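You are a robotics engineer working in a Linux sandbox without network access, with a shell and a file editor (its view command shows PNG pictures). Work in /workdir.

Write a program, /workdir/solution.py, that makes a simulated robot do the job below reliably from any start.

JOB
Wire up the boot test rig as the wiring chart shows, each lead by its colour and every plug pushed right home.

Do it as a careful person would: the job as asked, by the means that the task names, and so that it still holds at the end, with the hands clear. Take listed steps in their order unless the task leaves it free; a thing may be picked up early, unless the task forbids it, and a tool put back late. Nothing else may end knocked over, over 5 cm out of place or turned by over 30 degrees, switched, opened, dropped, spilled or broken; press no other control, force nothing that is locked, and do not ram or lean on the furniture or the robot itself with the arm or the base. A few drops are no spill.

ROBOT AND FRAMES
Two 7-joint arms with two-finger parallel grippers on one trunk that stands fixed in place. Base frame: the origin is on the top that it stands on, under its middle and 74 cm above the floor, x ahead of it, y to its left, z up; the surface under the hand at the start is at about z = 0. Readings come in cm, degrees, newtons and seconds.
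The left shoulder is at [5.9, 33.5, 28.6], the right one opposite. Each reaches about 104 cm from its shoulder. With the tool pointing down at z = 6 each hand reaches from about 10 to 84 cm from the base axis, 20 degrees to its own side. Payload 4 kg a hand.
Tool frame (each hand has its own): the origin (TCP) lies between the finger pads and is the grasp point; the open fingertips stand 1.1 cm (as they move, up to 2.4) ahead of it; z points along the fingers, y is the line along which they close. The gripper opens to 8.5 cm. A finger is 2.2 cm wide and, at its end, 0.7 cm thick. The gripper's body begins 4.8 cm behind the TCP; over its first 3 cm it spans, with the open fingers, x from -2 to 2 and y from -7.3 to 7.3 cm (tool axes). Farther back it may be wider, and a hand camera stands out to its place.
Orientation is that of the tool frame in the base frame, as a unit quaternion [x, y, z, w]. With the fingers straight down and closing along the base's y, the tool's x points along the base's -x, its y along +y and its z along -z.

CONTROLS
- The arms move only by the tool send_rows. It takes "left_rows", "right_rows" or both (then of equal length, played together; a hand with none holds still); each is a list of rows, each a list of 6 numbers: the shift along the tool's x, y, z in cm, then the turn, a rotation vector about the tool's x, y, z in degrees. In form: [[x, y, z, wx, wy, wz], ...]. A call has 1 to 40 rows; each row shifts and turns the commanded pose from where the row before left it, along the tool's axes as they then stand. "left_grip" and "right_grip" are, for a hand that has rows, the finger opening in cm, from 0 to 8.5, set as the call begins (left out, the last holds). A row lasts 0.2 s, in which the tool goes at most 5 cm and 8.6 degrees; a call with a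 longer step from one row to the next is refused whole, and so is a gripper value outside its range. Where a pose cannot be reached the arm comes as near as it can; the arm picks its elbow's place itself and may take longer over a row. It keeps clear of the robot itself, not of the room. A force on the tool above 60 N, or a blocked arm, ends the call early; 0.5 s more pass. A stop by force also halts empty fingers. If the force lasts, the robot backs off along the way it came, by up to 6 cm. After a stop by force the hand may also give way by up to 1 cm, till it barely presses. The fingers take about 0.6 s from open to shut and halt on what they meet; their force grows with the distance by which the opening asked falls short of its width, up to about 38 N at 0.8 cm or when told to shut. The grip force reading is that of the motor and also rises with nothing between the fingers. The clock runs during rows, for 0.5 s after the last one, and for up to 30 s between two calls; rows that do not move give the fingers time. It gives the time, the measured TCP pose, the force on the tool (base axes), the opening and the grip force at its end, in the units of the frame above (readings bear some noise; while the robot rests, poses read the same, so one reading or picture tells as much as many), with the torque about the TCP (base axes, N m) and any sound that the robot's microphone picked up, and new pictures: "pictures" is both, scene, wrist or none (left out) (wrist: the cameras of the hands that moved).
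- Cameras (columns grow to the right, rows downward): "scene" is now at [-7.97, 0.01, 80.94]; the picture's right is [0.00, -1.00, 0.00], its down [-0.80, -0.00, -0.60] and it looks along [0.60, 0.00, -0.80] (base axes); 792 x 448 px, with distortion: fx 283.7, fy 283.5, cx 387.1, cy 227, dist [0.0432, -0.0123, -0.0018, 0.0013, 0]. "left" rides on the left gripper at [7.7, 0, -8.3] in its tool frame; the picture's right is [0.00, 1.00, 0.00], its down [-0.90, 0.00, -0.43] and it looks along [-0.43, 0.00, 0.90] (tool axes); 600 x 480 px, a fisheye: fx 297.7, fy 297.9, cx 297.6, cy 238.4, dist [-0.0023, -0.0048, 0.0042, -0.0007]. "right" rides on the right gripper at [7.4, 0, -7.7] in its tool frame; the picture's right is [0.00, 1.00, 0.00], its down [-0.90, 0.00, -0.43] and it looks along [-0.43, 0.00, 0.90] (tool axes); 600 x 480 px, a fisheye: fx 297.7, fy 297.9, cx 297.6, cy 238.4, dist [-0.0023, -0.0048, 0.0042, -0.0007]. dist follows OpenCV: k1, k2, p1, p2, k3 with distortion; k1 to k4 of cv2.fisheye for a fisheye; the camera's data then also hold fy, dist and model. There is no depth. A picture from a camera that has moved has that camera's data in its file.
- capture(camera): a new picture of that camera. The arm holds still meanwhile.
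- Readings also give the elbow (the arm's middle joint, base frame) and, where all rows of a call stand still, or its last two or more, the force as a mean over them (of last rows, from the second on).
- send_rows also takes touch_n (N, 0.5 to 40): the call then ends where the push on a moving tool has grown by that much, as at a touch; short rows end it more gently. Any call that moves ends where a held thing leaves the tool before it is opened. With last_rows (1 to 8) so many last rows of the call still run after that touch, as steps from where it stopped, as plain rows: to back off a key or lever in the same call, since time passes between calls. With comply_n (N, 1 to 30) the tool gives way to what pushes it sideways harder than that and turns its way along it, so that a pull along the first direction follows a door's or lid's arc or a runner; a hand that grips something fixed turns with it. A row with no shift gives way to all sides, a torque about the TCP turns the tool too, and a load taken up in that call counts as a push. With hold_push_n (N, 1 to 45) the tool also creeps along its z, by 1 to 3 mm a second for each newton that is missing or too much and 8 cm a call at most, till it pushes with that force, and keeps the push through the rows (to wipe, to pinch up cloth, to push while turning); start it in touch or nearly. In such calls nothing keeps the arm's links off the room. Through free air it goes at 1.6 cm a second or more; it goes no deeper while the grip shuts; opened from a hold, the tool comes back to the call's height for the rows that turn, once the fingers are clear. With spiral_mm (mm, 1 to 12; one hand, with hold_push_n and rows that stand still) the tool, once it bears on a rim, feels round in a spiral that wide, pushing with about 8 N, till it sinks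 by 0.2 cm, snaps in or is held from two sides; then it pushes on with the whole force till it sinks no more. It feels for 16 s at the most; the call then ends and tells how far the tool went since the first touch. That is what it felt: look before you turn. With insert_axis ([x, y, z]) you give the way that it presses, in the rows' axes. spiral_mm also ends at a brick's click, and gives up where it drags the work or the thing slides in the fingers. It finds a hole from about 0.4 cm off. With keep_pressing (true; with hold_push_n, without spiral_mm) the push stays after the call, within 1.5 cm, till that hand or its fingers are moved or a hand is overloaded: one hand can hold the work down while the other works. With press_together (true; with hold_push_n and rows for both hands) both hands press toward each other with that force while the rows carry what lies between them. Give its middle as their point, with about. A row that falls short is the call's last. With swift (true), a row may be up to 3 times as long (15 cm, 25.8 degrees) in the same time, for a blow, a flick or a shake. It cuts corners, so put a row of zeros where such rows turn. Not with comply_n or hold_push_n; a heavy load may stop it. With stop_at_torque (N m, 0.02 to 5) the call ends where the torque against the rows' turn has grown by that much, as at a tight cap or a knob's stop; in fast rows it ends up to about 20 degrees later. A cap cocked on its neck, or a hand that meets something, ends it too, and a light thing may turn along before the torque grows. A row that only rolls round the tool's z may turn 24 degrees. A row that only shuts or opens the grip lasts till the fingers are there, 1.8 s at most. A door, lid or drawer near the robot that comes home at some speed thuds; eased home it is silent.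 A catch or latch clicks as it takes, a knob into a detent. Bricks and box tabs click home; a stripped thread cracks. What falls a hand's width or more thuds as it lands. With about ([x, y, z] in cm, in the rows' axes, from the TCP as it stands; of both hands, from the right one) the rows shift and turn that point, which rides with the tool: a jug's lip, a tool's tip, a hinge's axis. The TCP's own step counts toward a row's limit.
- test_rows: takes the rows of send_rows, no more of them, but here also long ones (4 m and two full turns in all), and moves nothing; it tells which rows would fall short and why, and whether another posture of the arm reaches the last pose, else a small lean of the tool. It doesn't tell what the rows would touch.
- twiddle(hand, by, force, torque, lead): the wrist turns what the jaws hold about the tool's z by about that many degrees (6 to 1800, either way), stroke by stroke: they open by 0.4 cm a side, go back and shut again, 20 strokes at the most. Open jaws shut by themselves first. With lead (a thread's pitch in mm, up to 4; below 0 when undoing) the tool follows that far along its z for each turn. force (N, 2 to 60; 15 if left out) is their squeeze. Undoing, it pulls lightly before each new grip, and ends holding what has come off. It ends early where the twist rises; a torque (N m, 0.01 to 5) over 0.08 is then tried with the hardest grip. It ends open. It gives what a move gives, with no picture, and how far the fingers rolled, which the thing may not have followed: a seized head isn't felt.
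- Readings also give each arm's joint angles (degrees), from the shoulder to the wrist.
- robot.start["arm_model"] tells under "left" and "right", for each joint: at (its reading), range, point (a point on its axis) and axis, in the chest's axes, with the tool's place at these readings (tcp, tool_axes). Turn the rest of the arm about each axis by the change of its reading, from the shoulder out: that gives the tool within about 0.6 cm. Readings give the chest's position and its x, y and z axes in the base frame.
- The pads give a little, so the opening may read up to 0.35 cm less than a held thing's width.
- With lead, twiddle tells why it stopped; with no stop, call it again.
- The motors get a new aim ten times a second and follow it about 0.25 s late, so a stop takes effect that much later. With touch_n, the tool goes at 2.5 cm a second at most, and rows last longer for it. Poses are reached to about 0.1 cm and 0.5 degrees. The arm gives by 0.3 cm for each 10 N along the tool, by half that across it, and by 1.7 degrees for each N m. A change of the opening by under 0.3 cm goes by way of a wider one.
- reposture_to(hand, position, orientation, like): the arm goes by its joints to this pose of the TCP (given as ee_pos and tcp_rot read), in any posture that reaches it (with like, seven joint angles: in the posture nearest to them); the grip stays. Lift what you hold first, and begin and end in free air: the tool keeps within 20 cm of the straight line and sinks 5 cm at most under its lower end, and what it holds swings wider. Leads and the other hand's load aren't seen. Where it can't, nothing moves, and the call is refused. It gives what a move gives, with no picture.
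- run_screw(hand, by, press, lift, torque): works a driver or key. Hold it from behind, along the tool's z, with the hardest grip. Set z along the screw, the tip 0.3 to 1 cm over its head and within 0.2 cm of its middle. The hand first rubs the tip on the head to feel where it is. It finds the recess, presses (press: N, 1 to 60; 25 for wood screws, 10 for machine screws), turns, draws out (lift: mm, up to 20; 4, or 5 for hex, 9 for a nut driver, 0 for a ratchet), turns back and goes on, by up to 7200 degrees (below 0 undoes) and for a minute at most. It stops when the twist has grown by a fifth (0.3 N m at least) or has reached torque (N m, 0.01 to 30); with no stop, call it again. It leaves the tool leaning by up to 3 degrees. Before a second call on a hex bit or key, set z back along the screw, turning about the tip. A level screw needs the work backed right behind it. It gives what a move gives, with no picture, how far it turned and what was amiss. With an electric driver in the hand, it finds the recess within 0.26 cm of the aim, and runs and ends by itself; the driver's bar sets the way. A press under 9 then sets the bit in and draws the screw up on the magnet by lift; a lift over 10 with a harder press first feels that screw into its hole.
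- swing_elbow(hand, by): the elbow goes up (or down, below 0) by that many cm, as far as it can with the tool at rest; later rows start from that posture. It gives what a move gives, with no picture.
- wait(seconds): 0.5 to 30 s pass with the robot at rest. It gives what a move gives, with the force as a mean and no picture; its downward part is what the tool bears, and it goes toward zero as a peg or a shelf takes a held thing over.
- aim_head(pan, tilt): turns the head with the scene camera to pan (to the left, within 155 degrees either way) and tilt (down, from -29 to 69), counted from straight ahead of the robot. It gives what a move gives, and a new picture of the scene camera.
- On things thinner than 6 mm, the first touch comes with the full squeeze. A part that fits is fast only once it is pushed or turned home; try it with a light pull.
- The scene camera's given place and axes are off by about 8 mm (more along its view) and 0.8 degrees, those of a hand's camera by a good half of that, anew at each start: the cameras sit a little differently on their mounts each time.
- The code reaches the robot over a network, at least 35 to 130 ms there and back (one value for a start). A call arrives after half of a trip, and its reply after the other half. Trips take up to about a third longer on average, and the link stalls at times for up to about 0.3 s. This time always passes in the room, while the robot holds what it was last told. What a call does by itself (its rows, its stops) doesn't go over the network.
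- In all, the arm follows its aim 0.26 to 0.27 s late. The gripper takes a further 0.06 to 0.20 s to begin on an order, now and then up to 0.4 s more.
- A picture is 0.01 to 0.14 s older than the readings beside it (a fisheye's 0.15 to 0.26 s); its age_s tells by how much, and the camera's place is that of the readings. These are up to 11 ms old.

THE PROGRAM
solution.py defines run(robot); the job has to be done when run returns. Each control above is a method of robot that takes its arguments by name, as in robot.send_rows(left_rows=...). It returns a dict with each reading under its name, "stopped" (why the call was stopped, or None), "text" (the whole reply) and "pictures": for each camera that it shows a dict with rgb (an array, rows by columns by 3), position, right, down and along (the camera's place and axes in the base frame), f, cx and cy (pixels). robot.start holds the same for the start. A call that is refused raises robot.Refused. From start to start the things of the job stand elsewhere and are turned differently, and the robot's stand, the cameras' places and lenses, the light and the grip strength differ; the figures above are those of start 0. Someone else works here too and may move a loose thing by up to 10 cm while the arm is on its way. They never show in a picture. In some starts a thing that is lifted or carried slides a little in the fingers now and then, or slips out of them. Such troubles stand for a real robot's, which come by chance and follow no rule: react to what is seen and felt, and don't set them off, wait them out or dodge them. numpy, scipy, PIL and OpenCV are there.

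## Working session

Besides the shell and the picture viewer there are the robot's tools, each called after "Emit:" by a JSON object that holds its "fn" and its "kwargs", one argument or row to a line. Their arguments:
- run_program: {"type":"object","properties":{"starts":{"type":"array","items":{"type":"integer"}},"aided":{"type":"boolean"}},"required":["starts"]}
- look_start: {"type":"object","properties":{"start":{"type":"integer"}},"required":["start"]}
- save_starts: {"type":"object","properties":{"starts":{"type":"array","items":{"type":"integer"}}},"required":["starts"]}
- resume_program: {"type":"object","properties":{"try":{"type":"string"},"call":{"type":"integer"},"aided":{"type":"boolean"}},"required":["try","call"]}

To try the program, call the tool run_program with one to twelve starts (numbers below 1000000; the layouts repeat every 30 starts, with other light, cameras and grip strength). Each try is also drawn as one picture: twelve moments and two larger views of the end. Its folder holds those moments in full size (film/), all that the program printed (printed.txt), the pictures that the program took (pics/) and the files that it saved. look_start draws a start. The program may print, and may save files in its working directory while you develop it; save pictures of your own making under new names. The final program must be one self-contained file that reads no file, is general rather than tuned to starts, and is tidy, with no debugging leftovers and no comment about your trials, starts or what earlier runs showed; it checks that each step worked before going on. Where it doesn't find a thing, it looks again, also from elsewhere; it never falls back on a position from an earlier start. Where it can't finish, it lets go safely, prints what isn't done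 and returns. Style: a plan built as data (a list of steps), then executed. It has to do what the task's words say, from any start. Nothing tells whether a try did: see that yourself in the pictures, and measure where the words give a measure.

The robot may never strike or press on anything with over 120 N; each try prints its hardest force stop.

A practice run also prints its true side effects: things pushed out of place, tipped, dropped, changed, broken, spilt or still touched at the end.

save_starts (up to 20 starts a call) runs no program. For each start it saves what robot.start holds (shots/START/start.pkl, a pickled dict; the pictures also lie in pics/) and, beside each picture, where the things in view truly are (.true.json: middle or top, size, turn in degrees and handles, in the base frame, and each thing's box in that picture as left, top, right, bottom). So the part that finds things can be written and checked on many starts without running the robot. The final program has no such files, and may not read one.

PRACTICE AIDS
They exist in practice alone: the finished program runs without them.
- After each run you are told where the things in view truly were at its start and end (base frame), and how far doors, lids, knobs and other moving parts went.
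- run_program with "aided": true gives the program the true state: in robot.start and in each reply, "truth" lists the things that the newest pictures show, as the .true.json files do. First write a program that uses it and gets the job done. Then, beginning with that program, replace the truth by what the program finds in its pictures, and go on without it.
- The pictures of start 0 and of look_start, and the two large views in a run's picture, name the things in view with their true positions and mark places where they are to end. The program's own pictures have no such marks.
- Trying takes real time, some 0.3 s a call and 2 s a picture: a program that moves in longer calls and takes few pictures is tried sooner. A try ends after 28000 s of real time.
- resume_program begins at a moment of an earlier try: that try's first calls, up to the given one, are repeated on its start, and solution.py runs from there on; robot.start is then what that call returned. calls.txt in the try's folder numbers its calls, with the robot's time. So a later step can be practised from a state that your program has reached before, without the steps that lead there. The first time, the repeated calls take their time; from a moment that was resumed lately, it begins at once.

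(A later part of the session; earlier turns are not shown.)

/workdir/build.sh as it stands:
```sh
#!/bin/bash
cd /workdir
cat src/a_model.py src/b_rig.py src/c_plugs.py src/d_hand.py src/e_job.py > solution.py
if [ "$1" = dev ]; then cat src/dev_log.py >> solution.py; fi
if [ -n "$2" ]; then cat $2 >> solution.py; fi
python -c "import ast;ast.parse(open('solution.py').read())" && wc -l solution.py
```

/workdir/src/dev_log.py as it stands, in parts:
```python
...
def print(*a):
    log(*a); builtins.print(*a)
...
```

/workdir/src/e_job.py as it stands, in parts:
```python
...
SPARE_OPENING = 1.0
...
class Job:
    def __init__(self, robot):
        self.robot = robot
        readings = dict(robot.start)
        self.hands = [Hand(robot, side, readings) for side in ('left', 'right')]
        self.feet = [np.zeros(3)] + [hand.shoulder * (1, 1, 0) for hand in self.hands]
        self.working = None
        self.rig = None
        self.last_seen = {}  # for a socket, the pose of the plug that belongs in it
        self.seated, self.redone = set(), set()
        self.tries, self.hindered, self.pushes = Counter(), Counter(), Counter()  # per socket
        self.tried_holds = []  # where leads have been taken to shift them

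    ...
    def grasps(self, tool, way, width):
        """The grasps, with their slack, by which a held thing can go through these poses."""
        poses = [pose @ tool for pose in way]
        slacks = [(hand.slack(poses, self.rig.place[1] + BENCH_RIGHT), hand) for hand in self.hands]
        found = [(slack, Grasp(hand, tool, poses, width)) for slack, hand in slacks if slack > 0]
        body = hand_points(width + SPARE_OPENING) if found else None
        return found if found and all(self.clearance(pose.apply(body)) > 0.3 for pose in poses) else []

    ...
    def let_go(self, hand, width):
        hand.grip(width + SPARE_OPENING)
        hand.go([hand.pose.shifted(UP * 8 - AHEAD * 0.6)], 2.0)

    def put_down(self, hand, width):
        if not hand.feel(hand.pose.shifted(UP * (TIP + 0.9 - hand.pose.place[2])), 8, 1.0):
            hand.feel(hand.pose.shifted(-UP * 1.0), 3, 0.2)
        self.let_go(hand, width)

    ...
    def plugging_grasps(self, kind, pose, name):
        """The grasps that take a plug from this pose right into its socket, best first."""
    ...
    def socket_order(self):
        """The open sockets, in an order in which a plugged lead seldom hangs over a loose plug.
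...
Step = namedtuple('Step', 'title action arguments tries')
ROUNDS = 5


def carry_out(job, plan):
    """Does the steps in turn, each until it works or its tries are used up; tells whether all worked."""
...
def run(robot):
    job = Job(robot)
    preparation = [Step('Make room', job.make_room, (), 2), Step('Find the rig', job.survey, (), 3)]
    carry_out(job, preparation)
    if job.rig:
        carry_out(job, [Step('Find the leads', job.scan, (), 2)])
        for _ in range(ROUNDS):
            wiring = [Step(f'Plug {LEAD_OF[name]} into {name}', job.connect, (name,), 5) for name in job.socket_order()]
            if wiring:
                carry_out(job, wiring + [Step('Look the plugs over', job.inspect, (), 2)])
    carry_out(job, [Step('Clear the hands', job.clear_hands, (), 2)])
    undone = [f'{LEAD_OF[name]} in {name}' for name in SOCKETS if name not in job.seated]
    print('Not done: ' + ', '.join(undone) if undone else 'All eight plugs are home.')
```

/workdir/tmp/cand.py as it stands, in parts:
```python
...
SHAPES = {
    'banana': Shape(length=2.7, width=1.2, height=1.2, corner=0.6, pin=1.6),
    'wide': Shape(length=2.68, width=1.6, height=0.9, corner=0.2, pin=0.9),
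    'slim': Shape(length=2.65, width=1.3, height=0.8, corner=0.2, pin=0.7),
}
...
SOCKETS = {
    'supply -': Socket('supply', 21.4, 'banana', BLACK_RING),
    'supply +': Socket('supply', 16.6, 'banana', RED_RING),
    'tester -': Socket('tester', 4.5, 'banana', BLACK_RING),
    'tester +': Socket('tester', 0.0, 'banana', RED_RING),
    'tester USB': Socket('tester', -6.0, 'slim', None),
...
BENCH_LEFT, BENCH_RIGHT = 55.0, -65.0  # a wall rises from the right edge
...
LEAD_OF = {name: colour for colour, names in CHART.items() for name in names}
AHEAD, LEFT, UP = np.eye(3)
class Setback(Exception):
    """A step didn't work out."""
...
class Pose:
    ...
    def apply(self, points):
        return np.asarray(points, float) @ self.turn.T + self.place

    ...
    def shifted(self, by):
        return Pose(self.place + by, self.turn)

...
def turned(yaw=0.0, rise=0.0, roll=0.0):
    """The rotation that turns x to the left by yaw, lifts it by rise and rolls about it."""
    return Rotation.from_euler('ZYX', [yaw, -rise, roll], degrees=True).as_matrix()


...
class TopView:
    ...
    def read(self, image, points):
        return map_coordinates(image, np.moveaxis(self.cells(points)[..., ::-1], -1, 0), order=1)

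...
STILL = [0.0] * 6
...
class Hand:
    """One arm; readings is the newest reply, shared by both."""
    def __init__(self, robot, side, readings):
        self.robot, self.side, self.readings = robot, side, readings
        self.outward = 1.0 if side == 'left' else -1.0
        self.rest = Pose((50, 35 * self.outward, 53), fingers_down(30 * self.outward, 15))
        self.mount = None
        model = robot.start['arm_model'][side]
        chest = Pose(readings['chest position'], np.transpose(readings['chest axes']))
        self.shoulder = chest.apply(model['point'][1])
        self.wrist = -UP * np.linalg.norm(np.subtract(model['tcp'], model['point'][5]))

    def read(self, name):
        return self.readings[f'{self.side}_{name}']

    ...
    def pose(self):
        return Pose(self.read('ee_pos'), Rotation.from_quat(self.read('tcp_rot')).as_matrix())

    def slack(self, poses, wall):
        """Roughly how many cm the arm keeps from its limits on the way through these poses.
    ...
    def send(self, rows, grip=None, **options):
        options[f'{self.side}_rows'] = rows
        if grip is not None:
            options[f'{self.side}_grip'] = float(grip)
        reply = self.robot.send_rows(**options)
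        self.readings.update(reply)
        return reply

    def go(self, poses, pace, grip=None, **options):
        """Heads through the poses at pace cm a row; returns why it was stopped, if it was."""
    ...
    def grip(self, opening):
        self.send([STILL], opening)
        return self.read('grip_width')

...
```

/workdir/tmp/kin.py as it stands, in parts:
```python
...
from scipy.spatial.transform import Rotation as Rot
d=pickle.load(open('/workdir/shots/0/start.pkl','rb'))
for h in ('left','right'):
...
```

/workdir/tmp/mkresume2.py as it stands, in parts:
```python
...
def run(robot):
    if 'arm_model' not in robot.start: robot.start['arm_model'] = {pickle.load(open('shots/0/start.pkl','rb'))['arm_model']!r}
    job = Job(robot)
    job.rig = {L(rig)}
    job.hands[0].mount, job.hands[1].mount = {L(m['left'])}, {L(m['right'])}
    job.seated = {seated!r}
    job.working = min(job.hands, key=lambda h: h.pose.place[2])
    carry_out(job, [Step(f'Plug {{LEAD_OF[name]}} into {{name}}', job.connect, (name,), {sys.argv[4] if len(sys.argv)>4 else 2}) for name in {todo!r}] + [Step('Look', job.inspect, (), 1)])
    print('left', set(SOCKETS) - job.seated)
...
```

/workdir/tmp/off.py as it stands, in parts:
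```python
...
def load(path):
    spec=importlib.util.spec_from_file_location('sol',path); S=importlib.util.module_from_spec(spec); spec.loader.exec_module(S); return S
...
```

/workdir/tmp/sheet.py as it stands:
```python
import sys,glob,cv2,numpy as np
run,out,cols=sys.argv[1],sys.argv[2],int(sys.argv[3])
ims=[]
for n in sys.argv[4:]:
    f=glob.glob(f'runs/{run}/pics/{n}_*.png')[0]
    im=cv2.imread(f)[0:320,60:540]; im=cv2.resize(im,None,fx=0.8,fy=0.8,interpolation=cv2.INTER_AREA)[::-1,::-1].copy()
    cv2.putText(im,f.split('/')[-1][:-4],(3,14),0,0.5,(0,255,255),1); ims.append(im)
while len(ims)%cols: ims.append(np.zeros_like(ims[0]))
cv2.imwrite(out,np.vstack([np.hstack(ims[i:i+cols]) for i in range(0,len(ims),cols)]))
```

```bash
cd /workdir && python tmp/sheet.py 057_start397 tmp/s397.png 4 157 161 167 176 200 205 216 230 261 266 277 290 && python - <<'E'
import json,glob
for n in (133,136,144,157,161,167,176,200,205,216,230,261,266,277,290):
    f=glob.glob(f'runs/057_start397/pics/{n}_*.json')[0]
    d=json.load(open(f)); print(f.split('/')[-1], {k:(v if not isinstance(v,list) else [round(x,2) for x in v]) for k,v in d.items() if k in('position','along','age_s')})
E
cp solution.py tmp/cand.py; python tmp/mkresume2.py 057_start397 "a" "b"; grep -n "SOCKETS = " -A14 src/a_model.py
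```

```text
133_left.json {'position': [34.59, 20.51, 27.62], 'along': [0.09, 0.0, -1.0], 'age_s': 0.181}
136_left.json {'position': [27.25, 14.96, 17.56], 'along': [0.43, 0.47, -0.77], 'age_s': 0.189}
144_left.json {'position': [27.24, 14.68, 8.84], 'along': [0.43, 0.47, -0.77], 'age_s': 0.187}
157_right.json {'position': [34.68, -34.08, 27.34], 'along': [0.1, -0.02, -1.0], 'age_s': 0.238}
161_right.json {'position': [25.84, -39.03, 20.02], 'along': [0.35, 0.22, -0.91], 'age_s': 0.242}
167_right.json {'position': [25.71, -38.89, 10.9], 'along': [0.35, 0.22, -0.91], 'age_s': 0.251}
176_right.json {'position': [34.79, -26.05, 27.09], 'along': [0.09, -0.01, -1.0], 'age_s': 0.239}
200_right.json {'position': [34.79, -22.69, 27.53], 'along': [0.1, -0.01, -1.0], 'age_s': 0.235}
205_left.json {'position': [23.1, -29.35, 18.64], 'along': [0.46, 0.31, -0.83], 'age_s': 0.181}
216_left.json {'position': [22.94, -29.46, 18.56], 'along': [0.46, 0.31, -0.83], 'age_s': 0.182}
230_left.json {'position': [22.98, -29.27, 18.45], 'along': [0.46, 0.31, -0.83], 'age_s': 0.183}
261_right.json {'position': [34.53, -26.5, 27.37], 'along': [0.1, -0.02, -1.0], 'age_s': 0.232}
266_left.json {'position': [23.54, -30.18, 18.83], 'along': [0.44, 0.33, -0.83], 'age_s': 0.178}
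277_left.json {'position': [22.98, -29.8, 18.48], 'along': [0.44, 0.33, -0.83], 'age_s': 0.173}
290_left.json {'position': [23.29, -30.08, 18.95], 'along': [0.44, 0.33, -0.83], 'age_s': 0.17}
[ 3.99633970e+01 -4.51472018e+00 -4.98135259e-03] -0.049061885381539876 {'left': 24, 'right': 22}
41:SOCKETS = {
42-    'supply -': Socket('supply', 21.4, 'banana', BLACK_RING),
43-    'supply +': Socket('supply', 16.6, 'banana', RED_RING),
44-    'tester -': Socket('tester', 4.5, 'banana', BLACK_RING),
45-    'tester +': Socket('tester', 0.0, 'banana', RED_RING),
46-    'tester USB': Socket('tester', -6.0, 'slim', None),
47-    'meter OUT': Socket('meter', -17.1, 'wide', None),
48-    'meter IN': Socket('meter', -21.9, 'slim', None),
49-    'charger 5V': Socket('charger', -34.0, 'wide', None),
50-}
51-SOCKET_HEIGHT = 5.0
52-BENCH_LEFT, BENCH_RIGHT = 55.0, -65.0  # a wall rises from the right edge
53-
54-# The wiring chart: each lead's colour and the sockets that it joins, the left one first.
55-CHART = {
```

View /workdir/tmp/s397.png

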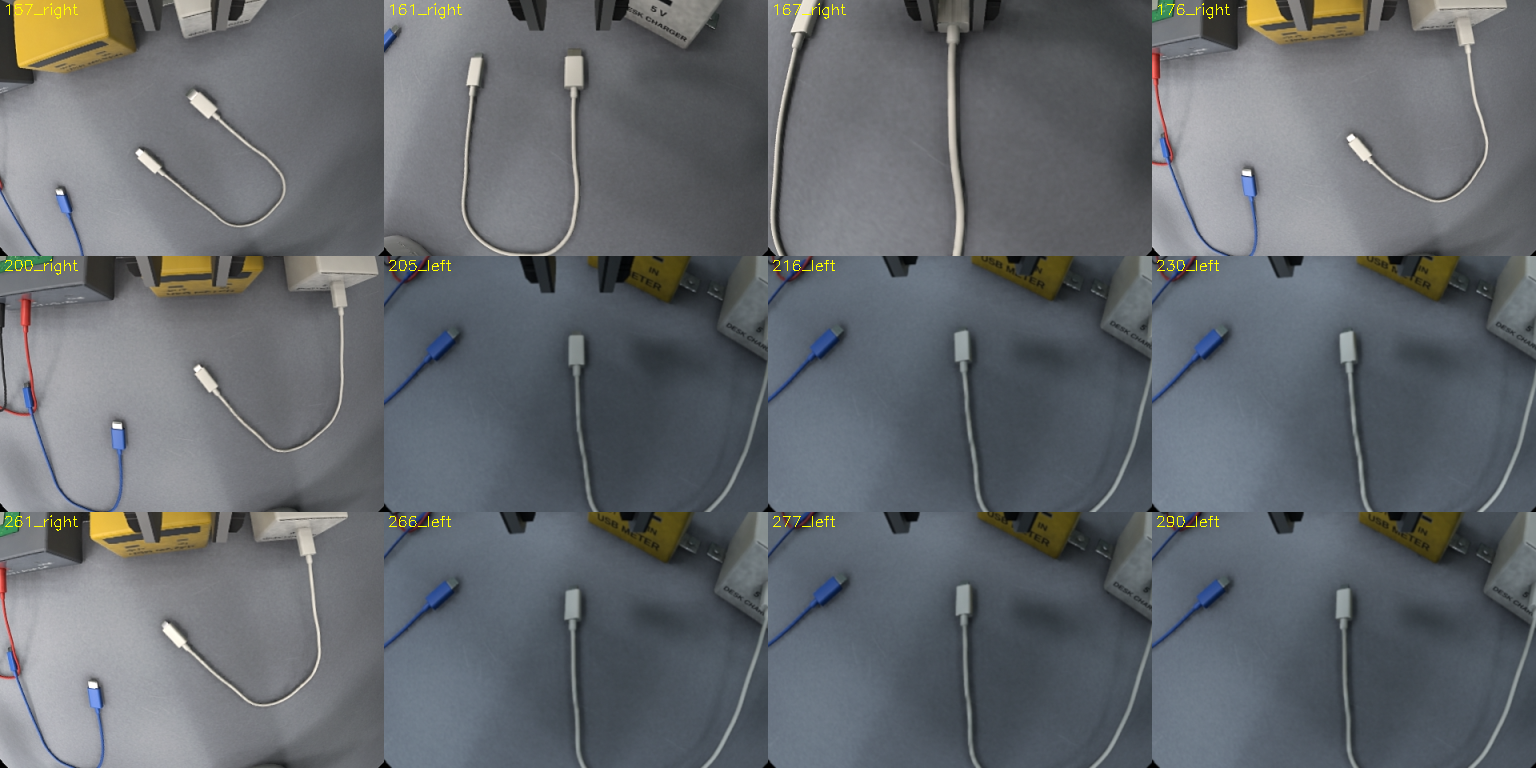

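```bash
cd /workdir && python - <<'E'
import cv2,numpy as np,glob
ims=[]
for n in (136,144,205,216,266,1054):
    f=glob.glob(f'runs/057_start397/pics/{n}_*.png')[0]
    im=cv2.imread(f); im=np.clip(im.astype(float)*1.6,0,255).astype(np.uint8); cv2.putText(im,str(n),(3,20),0,0.7,(0,255,255),2); ims.append(im)
cv2.imwrite('tmp/s397b.png',np.vstack([np.hstack(ims[:3]),np.hstack(ims[3:])]))
E
ls runs/057_start397/film; cat runs/057_start397/pics/216_left.json
```

```text
00_0s.png
01_116s.png
02_484s.png
03_929s.png
04_1418s.png
05_2652s.png
06_3272s.png
07_4463s.png
08_5483s.png
09_6740s.png
10_9178s.png
11_9875s.png
{"position": [22.94, -29.46, 18.56], "right": [-0.5617, 0.8274, 0.0003], "down": [0.6906, 0.4686, 0.551], "along": [0.4557, 0.3096, -0.8346], "f": 297.7, "cx": 297.6, "cy": 238.4, "fy": 297.9, "dist": [-0.0023, -0.0048, 0.0042, -0.0007], "model": "fisheye", "age_s": 0.182}
```

View /workdir/tmp/s397b.png

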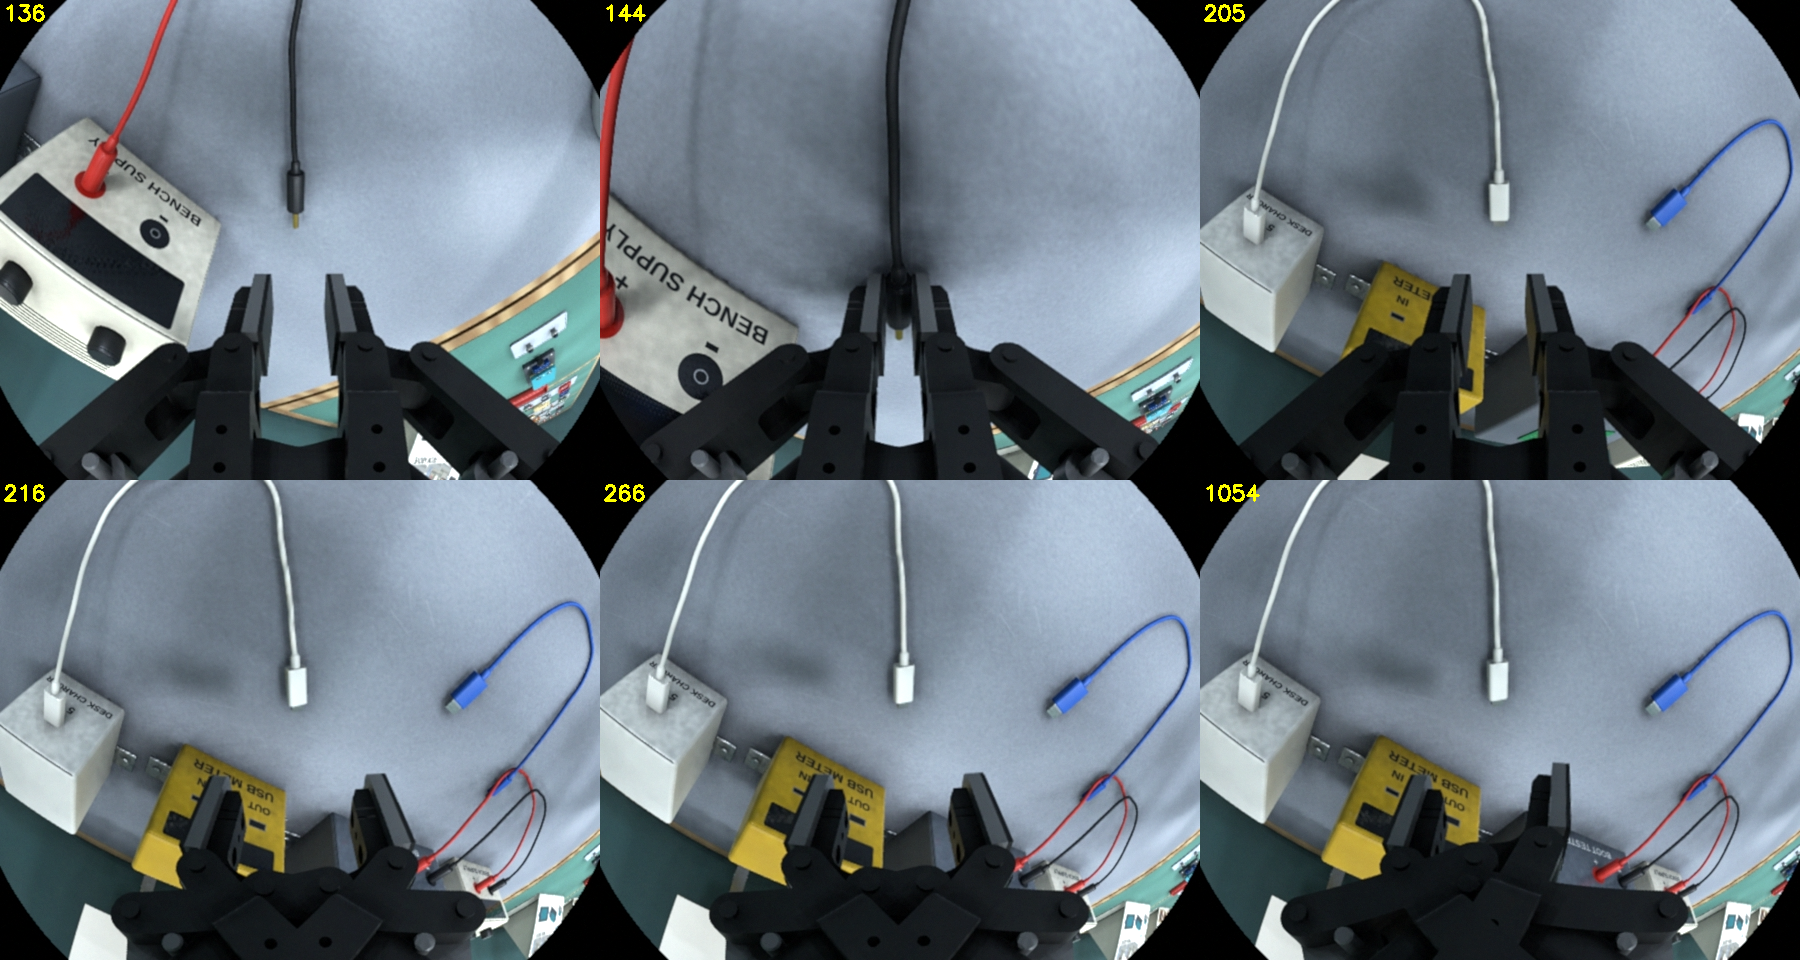

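```bash
cd /workdir && cat > tmp/res.py <<'E'

def run(robot):
    if 'arm_model' not in robot.start:
        robot.start['arm_model'] = ARM
    job = Job(robot)
    hand = job.hands[0]
    def show(tag, r=None):
        print(tag, hand.readings['time'], hand.pose.place, 'w', hand.read('grip_width'), 'gf', hand.read('grasp_force'), 'F', hand.read('force'), 'T', hand.read('torque'), (r or {}).get('stopped'), (r or {}).get('heard'))
    print(robot.start['text'][:1500])
    show('start')
    r = hand.send([STILL], 0, pictures='wrist'); show('shut', r); print(r['text'][:1200])
    r = hand.send([STILL], 2.2); show('open', r); print(r['text'][:600])
    hand.go([hand.pose.shifted(UP * 12)], 2.0); show('up')
    r = hand.send([STILL], 8.5, pictures='wrist'); show('wide', r)
    r = hand.send([STILL], 0); show('shut', r)
    r = hand.send([STILL], 8.5); show('wide', r)
    r = hand.send([STILL], 2.6, pictures='wrist'); show('2.6', r)
E
python - <<'E'
import pickle
open('/workdir/tmp/res.py','a').write('ARM = '+repr(pickle.load(open('/workdir/shots/0/start.pkl','rb'))['arm_model'])+'\n')
E
./build.sh final tmp/res.py; for d in runs/*_start39* runs/*_start4[01]*; do echo -n "$(basename $d):$(tail -1 $d/calls.txt | awk '{print $2}') "; done
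```

```text
1260 solution.py
017_start39:376.2 056_start390:373.2 056_start391:445.0 056_start392:544.5 056_start393:500.1 056_start394:366.7 056_start395:388.2 056_start396:478.4 057_start397:9874.6 057_start398:453.8 057_start399:394.7 016_start40:754.3 017_start41:464.1 056_start400:803.0 056_start405:543.6 056_start408:446.3 056_start412:428.4 056_start416:458.1 057_start401:480.9 057_start402:381.9 057_start403:403.7 057_start404:500.8 057_start406:435.4 057_start407:408.2 058_start409:457.7 058_start410:399.6 058_start411:432.9 058_start413:384.6 058_start414:379.8 058_start415:404.8 058_start417:419.9 058_start418:432.0 058_start419:413.4 
```

Emit:
{"fn": "resume_program", "kwargs": {
  "try": "057_start397",
  "call": 179
}}

```text
start 397: the program ran to its end; ended at 367 s after 7 calls; force stops 0; side effects: none; picture: runs/059_start397/film.png
truly, at the start (base frame, cm): black lead middle [23.4, 20.9, 0.2]; black banana plug middle [34.3, 22.9, 0.6], turned -103.0 degrees; black banana plug middle [32.2, 14.2, 0.6], turned -103.0 degrees; red lead middle [23.4, -7.2, 0.2]; red banana plug middle [32.1, -0.4, 0.6], turned -76.0 degrees; red banana plug middle [34.4, -9.1, 0.6], turned -76.0 degrees; blue lead middle [14.1, -8.3, 0.3]; blue slim usb plug middle [24.1, -4.4, 0.5], turned -92.0 degrees; blue wide usb plug middle [23.6, -13.4, 0.5], turned -94.0 degrees; white lead middle [21.7, -36.2, 0.2]; white slim usb plug middle [27.5, -27.2, 0.4], turned -57.0 degrees; white wide usb plug middle [32.4, -34.7, 0.5], turned -57.0 degrees
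truly, at the end (base frame, cm): black lead middle [29.7, 8.4, 2.7]; black banana plug middle [39.0, 16.9, 5.0], turned -90.0 degrees; black banana plug middle [39.0, 0.0, 5.0], turned -90.0 degrees; red lead middle [29.8, 3.4, 2.5]; red banana plug middle [39.0, 12.1, 5.0], turned -90.0 degrees; red banana plug middle [39.0, -4.5, 5.0], turned -90.0 degrees; blue lead middle [16.3, -6.4, 0.4]; blue slim usb plug middle [27.9, -0.5, 0.6], turned -78.0 degrees; blue wide usb plug middle [23.6, -13.4, 0.5], turned -94.0 degrees; white lead middle [26.3, -35.1, 1.8]; white slim usb plug middle [30.6, -24.4, 0.5], turned -54.0 degrees; white wide usb plug middle [38.6, -38.5, 5.1], turned -90.0 degrees
 28.6]
chest axes: [[1.0, 0.0, 0.0], [0.0, 1.0, 0.0], [0.0, 0.0, 1.0]]
head pan, tilt: [-0.1, 57.9]
stopped in row 5 (left hand): the force on the tool changed by as much as was asked; the commanded pose now lies on the row's line, as far along as the tool got
start 331.2 [ 29.84 -24.53   2.55] w 1.59 gf 0.1 F [0.2, 0.0, 0.2] T [-0.02, -0.02, -0.04] None None
shut 336.9 [ 29.9  -24.45   2.52] w 0.0 gf 0.0 F [-0.2, -0.2, 0.1] T [-0.02, -0.01, 0.03] None None
time: 336.9
left_ee_pos: [29.9, -24.45, 2.52]
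left_tcp_rot: [-0.293, 0.953, 0.021, 0.066]
left_force: [-0.2, -0.2, 0.1]
left_mean force: [0.14, -0.14, 0.19]
left_torque: [-0.02, -0.01, 0.03]
left_grip_width: 0.0
left_grasp_force: 0.0
left_joint angles: [61.6, 62.4, -22.8, 60.7, 30.9, 65.0, 57.9]
left_elbow: [24.51, 0.62, 48.29]
right_ee_pos: [50.02, -34.96, 53.0]
right_tcp_rot: [0.258, 0.958, -0.035, 0.124]
right_force: [0.1, 0.7, 0.3]
right_mean force: [0.02, -0.06, 0.0]
right_torque: [-0.03, 0.01, 0.01]
right_grip_width: 3.0
right_grasp_force: 0.1
right_joint angles: [-7.5, 12.8, -15.8, 52.8, 12.9, 102.8, 146.5]
right_elbow: [14.96, -34.76, 69.72]
left joints allow a turn about the tool's z of: [130.0, -270.0]
chest position: [0.0, 0.01, 28.6]
chest axes: [[1.0, 0.0, 0.0], [0.0, 1.0, 0.0], [0.0, 0.0, 1.0]]
head pan, tilt: [-0.1, 57.9]
open 342.5 [ 29.89 -24.45   2.52] w 0.0 gf 0.1 F [0.4, -0.9, -0.6] T [0.01, 0.0, -0.01] None None
time: 342.5
left_ee_pos: [29.89, -24.45, 2.52]
left_tcp_rot: [-0.298, 0.952, 0.022, 0.066]
left_force: [0.4, -0.9, -0.6]
left_mean force: [0.08, -0.13, 0.08]
left_torque: [0.01, 0.0, -0.01]
left_grip_width: 0.0
left_grasp_force: 0.1
left_joint angles: [61.6, 62.5, -22.7, 60.6, 30.7, 65.1, 57.6]
left_elbow: [24.24, 0.58, 48.2]
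right_ee_pos: [50.02, -34.96, 53.0]
right_tcp_rot: [0.258, 0.958, -0.035, 0.124]
right_force: [0.9, -0.3, -0.2]
right_mean force: [0.08, 0.0, 0.01]
right_torque: [0.01, -0.01, 0.02]
right_grip_width: 3.0
right_grasp_force: 0.2
right_joint angles: [-7.5, 12.8, -15.8, 52.8,
up 344.3 [ 29.84 -24.41  14.57] w 0.0 gf 0.1 F [-0.4, 0.5, 0.0] T [-0.04, 0.01, 0.0] None None
wide 350.0 [ 29.8  -24.44  14.56] w 0.0 gf 0.1 F [-0.2, -0.1, 0.7] T [-0.02, 0.04, 0.01] None None
shut 355.6 [ 29.8  -24.44  14.55] w 0.0 gf 0.0 F [-0.3, 0.2, 0.1] T [0.02, -0.02, -0.02] None None
wide 361.2 [ 29.79 -24.44  14.53] w 0.0 gf 0.1 F [-0.4, 0.7, -0.2] T [-0.03, -0.02, -0.03] None None
2.6 366.9 [ 29.79 -24.44  14.52] w 0.0 gf 0.0 F [0.7, 0.4, -0.3] T [0.02, 0.0, -0.01] None None
```

```bash
cd /workdir && cat > tmp/mkv.py <<'E'
import sys,pickle
body=sys.argv[1]
open('/workdir/tmp/res.py','w').write('''
def run(robot):
    robot.start['arm_model'] = ARM
    job = Job(robot)
    hand = job.hands[0]
    def show(tag):
        print(tag, hand.readings['time'], hand.pose.place, 'w', hand.read('grip_width'), 'gf', hand.read('grasp_force'), 'F', hand.read('force'))
    for order in %s:
        if order == 'wait':
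            hand.send([STILL])
        else:
            hand.grip(order)
        show(order)
ARM = %r
''' % (body, pickle.load(open('/workdir/shots/0/start.pkl','rb'))['arm_model']))
E
grep -n "SHAPES = " -A6 src/*.py; python tmp/mkv.py "['wait', 0]"; ./build.sh final tmp/res.py
```

```text
src/a_model.py:24:SHAPES = {
src/a_model.py-25-    'banana': Shape(length=2.7, width=1.2, height=1.2, corner=0.6, pin=1.6),
src/a_model.py-26-    'wide': Shape(length=2.68, width=1.6, height=0.9, corner=0.2, pin=0.9),
src/a_model.py-27-    'slim': Shape(length=2.65, width=1.3, height=0.8, corner=0.2, pin=0.7),
src/a_model.py-28-}
src/a_model.py-29-SLEEVE_LENGTH, SLEEVE_WIDTH, CABLE_WIDTH = 0.85, 0.6, 0.4
src/a_model.py-30-SLACK_LENGTH = 28.0  # a lead is still slack when spread this far
1256 solution.py
```

Emit:
{"fn": "resume_program", "kwargs": {
  "try": "057_start397",
  "call": 179
}}

```text
start 397: the program ran to its end; ended at 333 s after 2 calls; force stops 0; side effects: rig white lead a is still touched; picture: runs/060_start397/film.png
truly, at the start (base frame, cm): black lead middle [23.4, 20.9, 0.2]; black banana plug middle [34.3, 22.9, 0.6], turned -103.0 degrees; black banana plug middle [32.2, 14.2, 0.6], turned -103.0 degrees; red lead middle [23.4, -7.2, 0.2]; red banana plug middle [32.1, -0.4, 0.6], turned -76.0 degrees; red banana plug middle [34.4, -9.1, 0.6], turned -76.0 degrees; blue lead middle [14.1, -8.3, 0.3]; blue slim usb plug middle [24.1, -4.4, 0.5], turned -92.0 degrees; blue wide usb plug middle [23.6, -13.4, 0.5], turned -94.0 degrees; white lead middle [21.7, -36.2, 0.2]; white slim usb plug middle [27.5, -27.2, 0.4], turned -57.0 degrees; white wide usb plug middle [32.4, -34.7, 0.5], turned -57.0 degrees
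truly, at the end (base frame, cm): black lead middle [29.7, 8.4, 2.7]; black banana plug middle [39.0, 16.9, 5.0], turned -90.0 degrees; black banana plug middle [39.0, 0.0, 5.0], turned -90.0 degrees; red lead middle [29.8, 3.4, 2.5]; red banana plug middle [39.0, 12.1, 5.0], turned -90.0 degrees; red banana plug middle [39.0, -4.5, 5.0], turned -90.0 degrees; blue lead middle [16.3, -6.4, 0.4]; blue slim usb plug middle [27.9, -0.5, 0.6], turned -78.0 degrees; blue wide usb plug middle [23.6, -13.4, 0.5], turned -94.0 degrees; white lead middle [26.1, -34.9, 1.7]; white slim usb plug middle [30.4, -24.1, 0.4], turned -55.0 degrees; white wide usb plug middle [38.6, -38.5, 5.1], turned -90.0 degrees
wait 332.0 [ 29.91 -24.42   2.56] w 1.59 gf 0.1 F [-0.2, -0.2, 0.1]
0 333.1 [ 29.89 -24.45   2.6 ] w 1.3 gf 31.2 F [-0.6, 0.8, 0.5]
```

```bash
cd /workdir && python tmp/mkv.py "[0.4, 0]"; ./build.sh final tmp/res.py
```

```text
1256 solution.py
```

Emit:
{"fn": "resume_program", "kwargs": {
  "try": "057_start397",
  "call": 179
}}

```text
start 397: the program ran to its end; ended at 343 s after 2 calls; force stops 0; side effects: none; picture: runs/061_start397/film.png
truly, at the start (base frame, cm): black lead middle [23.4, 20.9, 0.2]; black banana plug middle [34.3, 22.9, 0.6], turned -103.0 degrees; black banana plug middle [32.2, 14.2, 0.6], turned -103.0 degrees; red lead middle [23.4, -7.2, 0.2]; red banana plug middle [32.1, -0.4, 0.6], turned -76.0 degrees; red banana plug middle [34.4, -9.1, 0.6], turned -76.0 degrees; blue lead middle [14.1, -8.3, 0.3]; blue slim usb plug middle [24.1, -4.4, 0.5], turned -92.0 degrees; blue wide usb plug middle [23.6, -13.4, 0.5], turned -94.0 degrees; white lead middle [21.7, -36.2, 0.2]; white slim usb plug middle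 [27.5, -27.2, 0.4], turned -57.0 degrees; white wide usb plug middle [32.4, -34.7, 0.5], turned -57.0 degrees
truly, at the end (base frame, cm): black lead middle [29.7, 8.4, 2.7]; black banana plug middle [39.0, 16.9, 5.0], turned -90.0 degrees; black banana plug middle [39.0, 0.0, 5.0], turned -90.0 degrees; red lead middle [29.8, 3.4, 2.5]; red banana plug middle [39.0, 12.1, 5.0], turned -90.0 degrees; red banana plug middle [39.0, -4.5, 5.0], turned -90.0 degrees; blue lead middle [16.3, -6.4, 0.4]; blue slim usb plug middle [27.9, -0.5, 0.6], turned -78.0 degrees; blue wide usb plug middle [23.6, -13.4, 0.5], turned -94.0 degrees; white lead middle [26.3, -35.1, 1.8]; white slim usb plug middle [30.6, -24.4, 0.5], turned -54.0 degrees; white wide usb plug middle [38.6, -38.5, 5.1], turned -90.0 degrees
0.4 336.8 [ 29.9  -24.45   2.52] w 0.0 gf 0.0 F [-0.2, -0.2, 0.1]
0 342.5 [ 29.9  -24.45   2.53] w 0.0 gf 0.1 F [0.1, 0.0, -1.0]
```

```bash
cd /workdir && cp tmp/final_v5.py solution.py; cat src/a_model.py | sed -n 1,80p
```

```text
"""Wires the boot test rig as its chart shows.

The head camera finds the rig roughly. Each hand camera then pictures the sockets from several
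sides, which gives the rig's exact place and the camera's true seat on its mount. Each plug is
found on the bench by its colour and shape, gripped from above, pushed into its socket until it
snaps, tugged lightly and let go. Last, all plugs are looked over and any that isn't home is redone.

Lengths are in cm, angles in degrees, forces in newtons. A pose is a place and a rotation matrix in
the base frame. A plug's own frame lies in the middle of its body's front face, x along the pin.
"""
from collections import Counter, namedtuple
from itertools import combinations, islice, permutations, product

import cv2
import numpy as np
from scipy.ndimage import map_coordinates
from scipy.optimize import least_squares
from scipy.spatial.transform import Rotation

# ------------------------------------------------------------------------------------------------
# The equipment. The rig's frame lies on the bench under the tester's + socket, x into the boxes.

Shape = namedtuple('Shape', 'length width height corner pin')
SHAPES = {
    'banana': Shape(length=2.7, width=1.2, height=1.2, corner=0.6, pin=1.6),
    'wide': Shape(length=2.68, width=1.6, height=0.9, corner=0.2, pin=0.9),
    'slim': Shape(length=2.65, width=1.3, height=0.8, corner=0.2, pin=0.7),
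}
SLEEVE_LENGTH, SLEEVE_WIDTH, CABLE_WIDTH = 0.85, 0.6, 0.4
SLACK_LENGTH = 28.0  # a lead is still slack when spread this far

Box = namedtuple('Box', 'right left height depth paint')
BOXES = {
    'supply': Box(12.6, 25.2, 10.9, 10.0, (200, 195, 175)),
    'tester': Box(-9.3, 7.3, 8.0, 10.0, (75, 80, 90)),
    'meter': Box(-24.3, -14.6, 9.2, 7.0, (160, 130, 30)),
    'charger': Box(-37.8, -30.0, 8.0, 8.8, (150, 152, 145)),
}
Socket = namedtuple('Socket', 'box y kind ring')
RED_RING, BLACK_RING = (170, 45, 40), (41, 41, 44)
SOCKETS = {
    'supply -': Socket('supply', 21.4, 'banana', BLACK_RING),
    'supply +': Socket('supply', 16.6, 'banana', RED_RING),
    'tester -': Socket('tester', 4.5, 'banana', BLACK_RING),
    'tester +': Socket('tester', 0.0, 'banana', RED_RING),
    'tester USB': Socket('tester', -6.0, 'slim', None),
    'meter OUT': Socket('meter', -17.1, 'wide', None),
    'meter IN': Socket('meter', -21.9, 'slim', None),
    'charger 5V': Socket('charger', -34.0, 'wide', None),
}
SOCKET_HEIGHT = 5.0
BENCH_LEFT, BENCH_RIGHT = 55.0, -65.0  # a wall rises from the right edge

# The wiring chart: each lead's colour and the sockets that it joins, the left one first.
CHART = {
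    'black': ('supply -', 'tester -'),
    'red': ('supply +', 'tester +'),
    'blue': ('tester USB', 'meter OUT'),
    'white': ('meter IN', 'charger 5V'),
}
LEAD_OF = {name: colour for colour, names in CHART.items() for name in names}

AHEAD, LEFT, UP = np.eye(3)


class Setback(Exception):
    """A step didn't work out."""


class PoorHold(Setback):
    """The fingers closed, but not squarely on what they were meant to hold."""


# ------------------------------------------------------------------------------------------------
# Poses and cameras

class Pose:
    def __init__(self, place=(0, 0, 0), turn=None):
        self.place = np.array(place, float)
        self.turn = np.eye(3) if turn is None else np.array(turn, float)
```

```bash
cd /workdir && python - <<'E'
def sub(f,a,b):
    s=open(f).read(); assert s.count(a)==1,(f,a,s.count(a)); open(f,'w').write(s.replace(a,b))
sub('src/d_hand.py',"        self.mount = None\n","        self.mount = None\n        self.jammed = False  # its fingers no longer open, so it is only used for looking\n")
sub('src/e_job.py',"""        slacks = [(hand.slack(poses, self.rig.place[1] + BENCH_RIGHT), hand) for hand in self.hands]
""","""        slacks = [(hand.slack(poses, self.rig.place[1] + BENCH_RIGHT), hand) for hand in self.hands if not hand.jammed]
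""")
sub('src/e_job.py',"""        hand.go([hand.pose.shifted(UP * 8 - AHEAD * 0.6)], 2.0)

""","""        hand.go([hand.pose.shifted(UP * 8 - AHEAD * 0.6)], 2.0)
        if hand.read('grip_width') < width + SPARE_OPENING / 2 and hand.grip(width + 2.5) < width + SPARE_OPENING:
            hand.jammed = True
            raise Setback(f'the {hand.side} fingers no longer open')

""")
sub('src/e_job.py',"ROUNDS = 5\n","ROUNDS = 5\nPATIENCE = 3600  # seconds after which no new round is begun\n")
sub('src/e_job.py',"            if wiring:\n","            if wiring and job.readings['time'] < PATIENCE:\n")
sub('src/e_job.py',"""        readings = dict(robot.start)
        self.hands = [Hand(robot, side, readings) for side in ('left', 'right')]
""","""        self.readings = dict(robot.start)
        self.hands = [Hand(robot, side, self.readings) for side in ('left', 'right')]
""")
E
./build.sh; cp solution.py tmp/cand.py; awk 'length>120' solution.py; diff solution.py tmp/final_v5.py; cat tmp/off.py; python - <<'E'
import sys; sys.argv=['x']; sys.path.insert(0,'/workdir/tmp')
import pickle, numpy as np, importlib.util
spec=importlib.util.spec_from_file_location('sol','/workdir/tmp/cand.py'); S=importlib.util.module_from_spec(spec); spec.loader.exec_module(S)
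class R: start=pickle.load(open('/workdir/shots/0/start.pkl','rb'))
for jam in (0,1):
  job=S.Job(R); job.rig=S.Pose((39.96,-4.51,0)); job.hands[jam].jammed=True
  for name in S.SOCKETS:
    kind,seat=S.SOCKETS[name].kind,job.seat(name)
    pl=[S.Pose((*seat.apply((x,y,0))[:2],S.SHAPES[kind].height/2)) for x in (-4,-8,-12,-16) for y in range(-24,25,4)]
    print('jam',jam,name,sum(bool(job.plugging_grasps(kind,p,name)) for p in pl),len(pl))
E
```

```text
1247 solution.py
586d585
<         self.jammed = False  # its fingers no longer open, so it is only used for looking
719,720c718,719
<         self.readings = dict(robot.start)
<         self.hands = [Hand(robot, side, self.readings) for side in ('left', 'right')]
---
>         readings = dict(robot.start)
>         self.hands = [Hand(robot, side, readings) for side in ('left', 'right')]
760c759
<         slacks = [(hand.slack(poses, self.rig.place[1] + BENCH_RIGHT), hand) for hand in self.hands if not hand.jammed]
---
>         slacks = [(hand.slack(poses, self.rig.place[1] + BENCH_RIGHT), hand) for hand in self.hands]
920,922d918
<         if hand.read('grip_width') < width + SPARE_OPENING / 2 and hand.grip(width + 2.5) < width + SPARE_OPENING:
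<             hand.jammed = True
<             raise Setback(f'the {hand.side} fingers no longer open')
1217d1212
< PATIENCE = 3600  # seconds after which no new round is begun
1243c1238
<             if wiring and job.readings['time'] < PATIENCE:
---
>             if wiring:
import sys,pickle,glob,json,cv2,numpy as np,importlib.util,os,types
def load(path):
    spec=importlib.util.spec_from_file_location('sol',path); S=importlib.util.module_from_spec(spec); spec.loader.exec_module(S); return S
def pic(f):
    d=json.load(open(f[:-4]+'.json')); d['rgb']=cv2.imread(f)[...,::-1].copy(); return d
START=pickle.load(open('shots/0/start.pkl','rb'))
def job_for(S,run):
    fs=sorted(glob.glob(f'runs/{run}/pics/*.png')); fs=[f for f in fs if not os.path.basename(f).startswith('000')]
    rough=S.rough_rig(S.View(pic(fs[0])))
    rig,m,ag=S.calibrate([(f.split('_')[-1][:-4],pic(f)) for f in fs[1:11]],rough)
    job=S.Job(types.SimpleNamespace(start=START)); job.rig=rig; job.mounts=m
    job.cam={}
    for side in ('left','right'):
        p=pic(f'runs/{run}/pics/000_{side}.png')
        job.cam[side]=S.Pose(np.array([7.55,0,-8.0]),np.array([[0,1,0],[-0.9026,0,-0.4305],[-0.4305,0,0.9026]]).T)
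    return job
def top_for(S,job,f,width=2.6):
    side=f.split('_')[-1][:-4]
    v=S.View(pic(f),job.mounts[side])
    tool=v.stated@job.cam[side].inverse()
    return S.TopView(v,job.rig,tool.apply(S.hand_points(width,fingers_only=True)),job.feet)
jam 0 supply - 38 52
jam 0 supply + 43 52
jam 0 tester - 46 52
jam 0 tester + 45 52
jam 0 tester USB 42 52
jam 0 meter OUT 23 52
jam 0 meter IN 18 52
jam 0 charger 5V 21 52
jam 1 supply - 33 52
jam 1 supply + 37 52
jam 1 tester - 46 52
jam 1 tester + 48 52
jam 1 tester USB 48 52
jam 1 meter OUT 33 52
jam 1 meter IN 27 52
jam 1 charger 5V 0 52
```

```bash
cd /workdir && python tmp/mkresume2.py 057_start397 "supply -,supply +,tester -,tester +,charger 5V" "meter IN" && python - <<'E'
s=open('/workdir/tmp/res.py').read()
i=s.index("    carry_out(job, [Step(f'Plug")
s=s[:i]+'''    carry_out(job, [Step('Grip', job.squeeze, (job.hands[0], 1.3), 1)])
    job.last_seen = {'meter IN': Pose((31.5, -23.5, 0.4), turned(35)), 'meter OUT': Pose((24.9, -13.4, 0.5)), 'tester USB': Pose((29.3, -0.2, 0.5), turned(12))}
    for _ in range(2):
        wiring = [Step(f'Plug {LEAD_OF[name]} into {name}', job.connect, (name,), 4) for name in job.socket_order()]
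        if wiring and job.readings['time'] < 650:
            carry_out(job, wiring + [Step('Look the plugs over', job.inspect, (), 2)])
    carry_out(job, [Step('Clear the hands', job.clear_hands, (), 2)])
    print('left', set(SOCKETS) - job.seated)
'''
open('/workdir/tmp/res.py','w').write(s)
E
./build.sh final tmp/res.py
```

```text
[ 3.99633970e+01 -4.51472018e+00 -4.98135259e-03] -0.049061885381539876 {'left': 24, 'right': 22}
1263 solution.py
```

Emit:
{"fn": "resume_program", "kwargs": {
  "try": "057_start397",
  "call": 179
}}

```text
start 397: the program ran to its end; ended at 680 s after 185 calls; force stops 0; side effects: none; picture: runs/062_start397/film.png
truly, at the start (base frame, cm): black lead middle [23.4, 20.9, 0.2]; black banana plug middle [34.3, 22.9, 0.6], turned -103.0 degrees; black banana plug middle [32.2, 14.2, 0.6], turned -103.0 degrees; red lead middle [23.4, -7.2, 0.2]; red banana plug middle [32.1, -0.4, 0.6], turned -76.0 degrees; red banana plug middle [34.4, -9.1, 0.6], turned -76.0 degrees; blue lead middle [14.1, -8.3, 0.3]; blue slim usb plug middle [24.1, -4.4, 0.5], turned -92.0 degrees; blue wide usb plug middle [23.6, -13.4, 0.5], turned -94.0 degrees; white lead middle [21.7, -36.2, 0.2]; white slim usb plug middle [27.5, -27.2, 0.4], turned -57.0 degrees; white wide usb plug middle [32.4, -34.7, 0.5], turned -57.0 degrees
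truly, at the end (base frame, cm): black lead middle [29.8, 8.3, 2.7]; black banana plug middle [39.0, 16.9, 5.0], turned -90.0 degrees; black banana plug middle [39.0, 0.0, 5.0], turned -90.0 degrees; red lead middle [29.8, 3.8, 2.5]; red banana plug middle [39.0, 12.1, 5.0], turned -90.0 degrees; red banana plug middle [39.0, -4.5, 5.0], turned -90.0 degrees; blue lead middle [29.2, -16.3, 3.1]; blue slim usb plug middle [38.5, -10.5, 5.1], turned -90.0 degrees; blue wide usb plug middle [38.6, -21.6, 5.0], turned -90.0 degrees; white lead middle [28.0, -48.3, 0.3]; white slim usb plug middle [35.6, -44.9, 0.4], turned -88.0 degrees; white wide usb plug middle [34.8, -41.8, 0.5], turned -51.0 degrees
Grip: the left fingers no longer open
Plug white into meter IN: its plug lay out of reach
Grip the plug for meter IN: the fingers didn't get a square hold (they closed to 1.24 cm)
Plug white into meter IN: the fingers couldn't get at its plug
Plug white into meter IN: its plug lay out of reach
Plug white into meter IN: its plug lay out of reach
Plug blue into meter OUT: its plug lay out of reach
Plug blue into tester USB: the fingers couldn't get at its plug
left {'meter IN', 'charger 5V'}
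```

```bash
cd /workdir && ./build.sh
```

```text
1247 solution.py
```

```bash
cd /workdir && ls runs/062_start397/pics | grep png | sort -n | tr '\n' ' '; N=$(ls runs/062_start397/pics | grep png | grep -v scene | sort -n | cut -d_ -f1 | uniq | head -16 | tr '\n' ' '); python tmp/sheet.py 062_start397 tmp/s397c.png 4 $N
```

```text
226_right.png 246_right.png 249_right.png 276_right.png 294_right.png 312_right.png 331_right.png 334_right.png 341_right.png 352_right.png 355_right.png 377_right.png 380_right.png 387_right.png 397_right.png 400_right.png 403_right.png 406_right.png 409_right.png 
```

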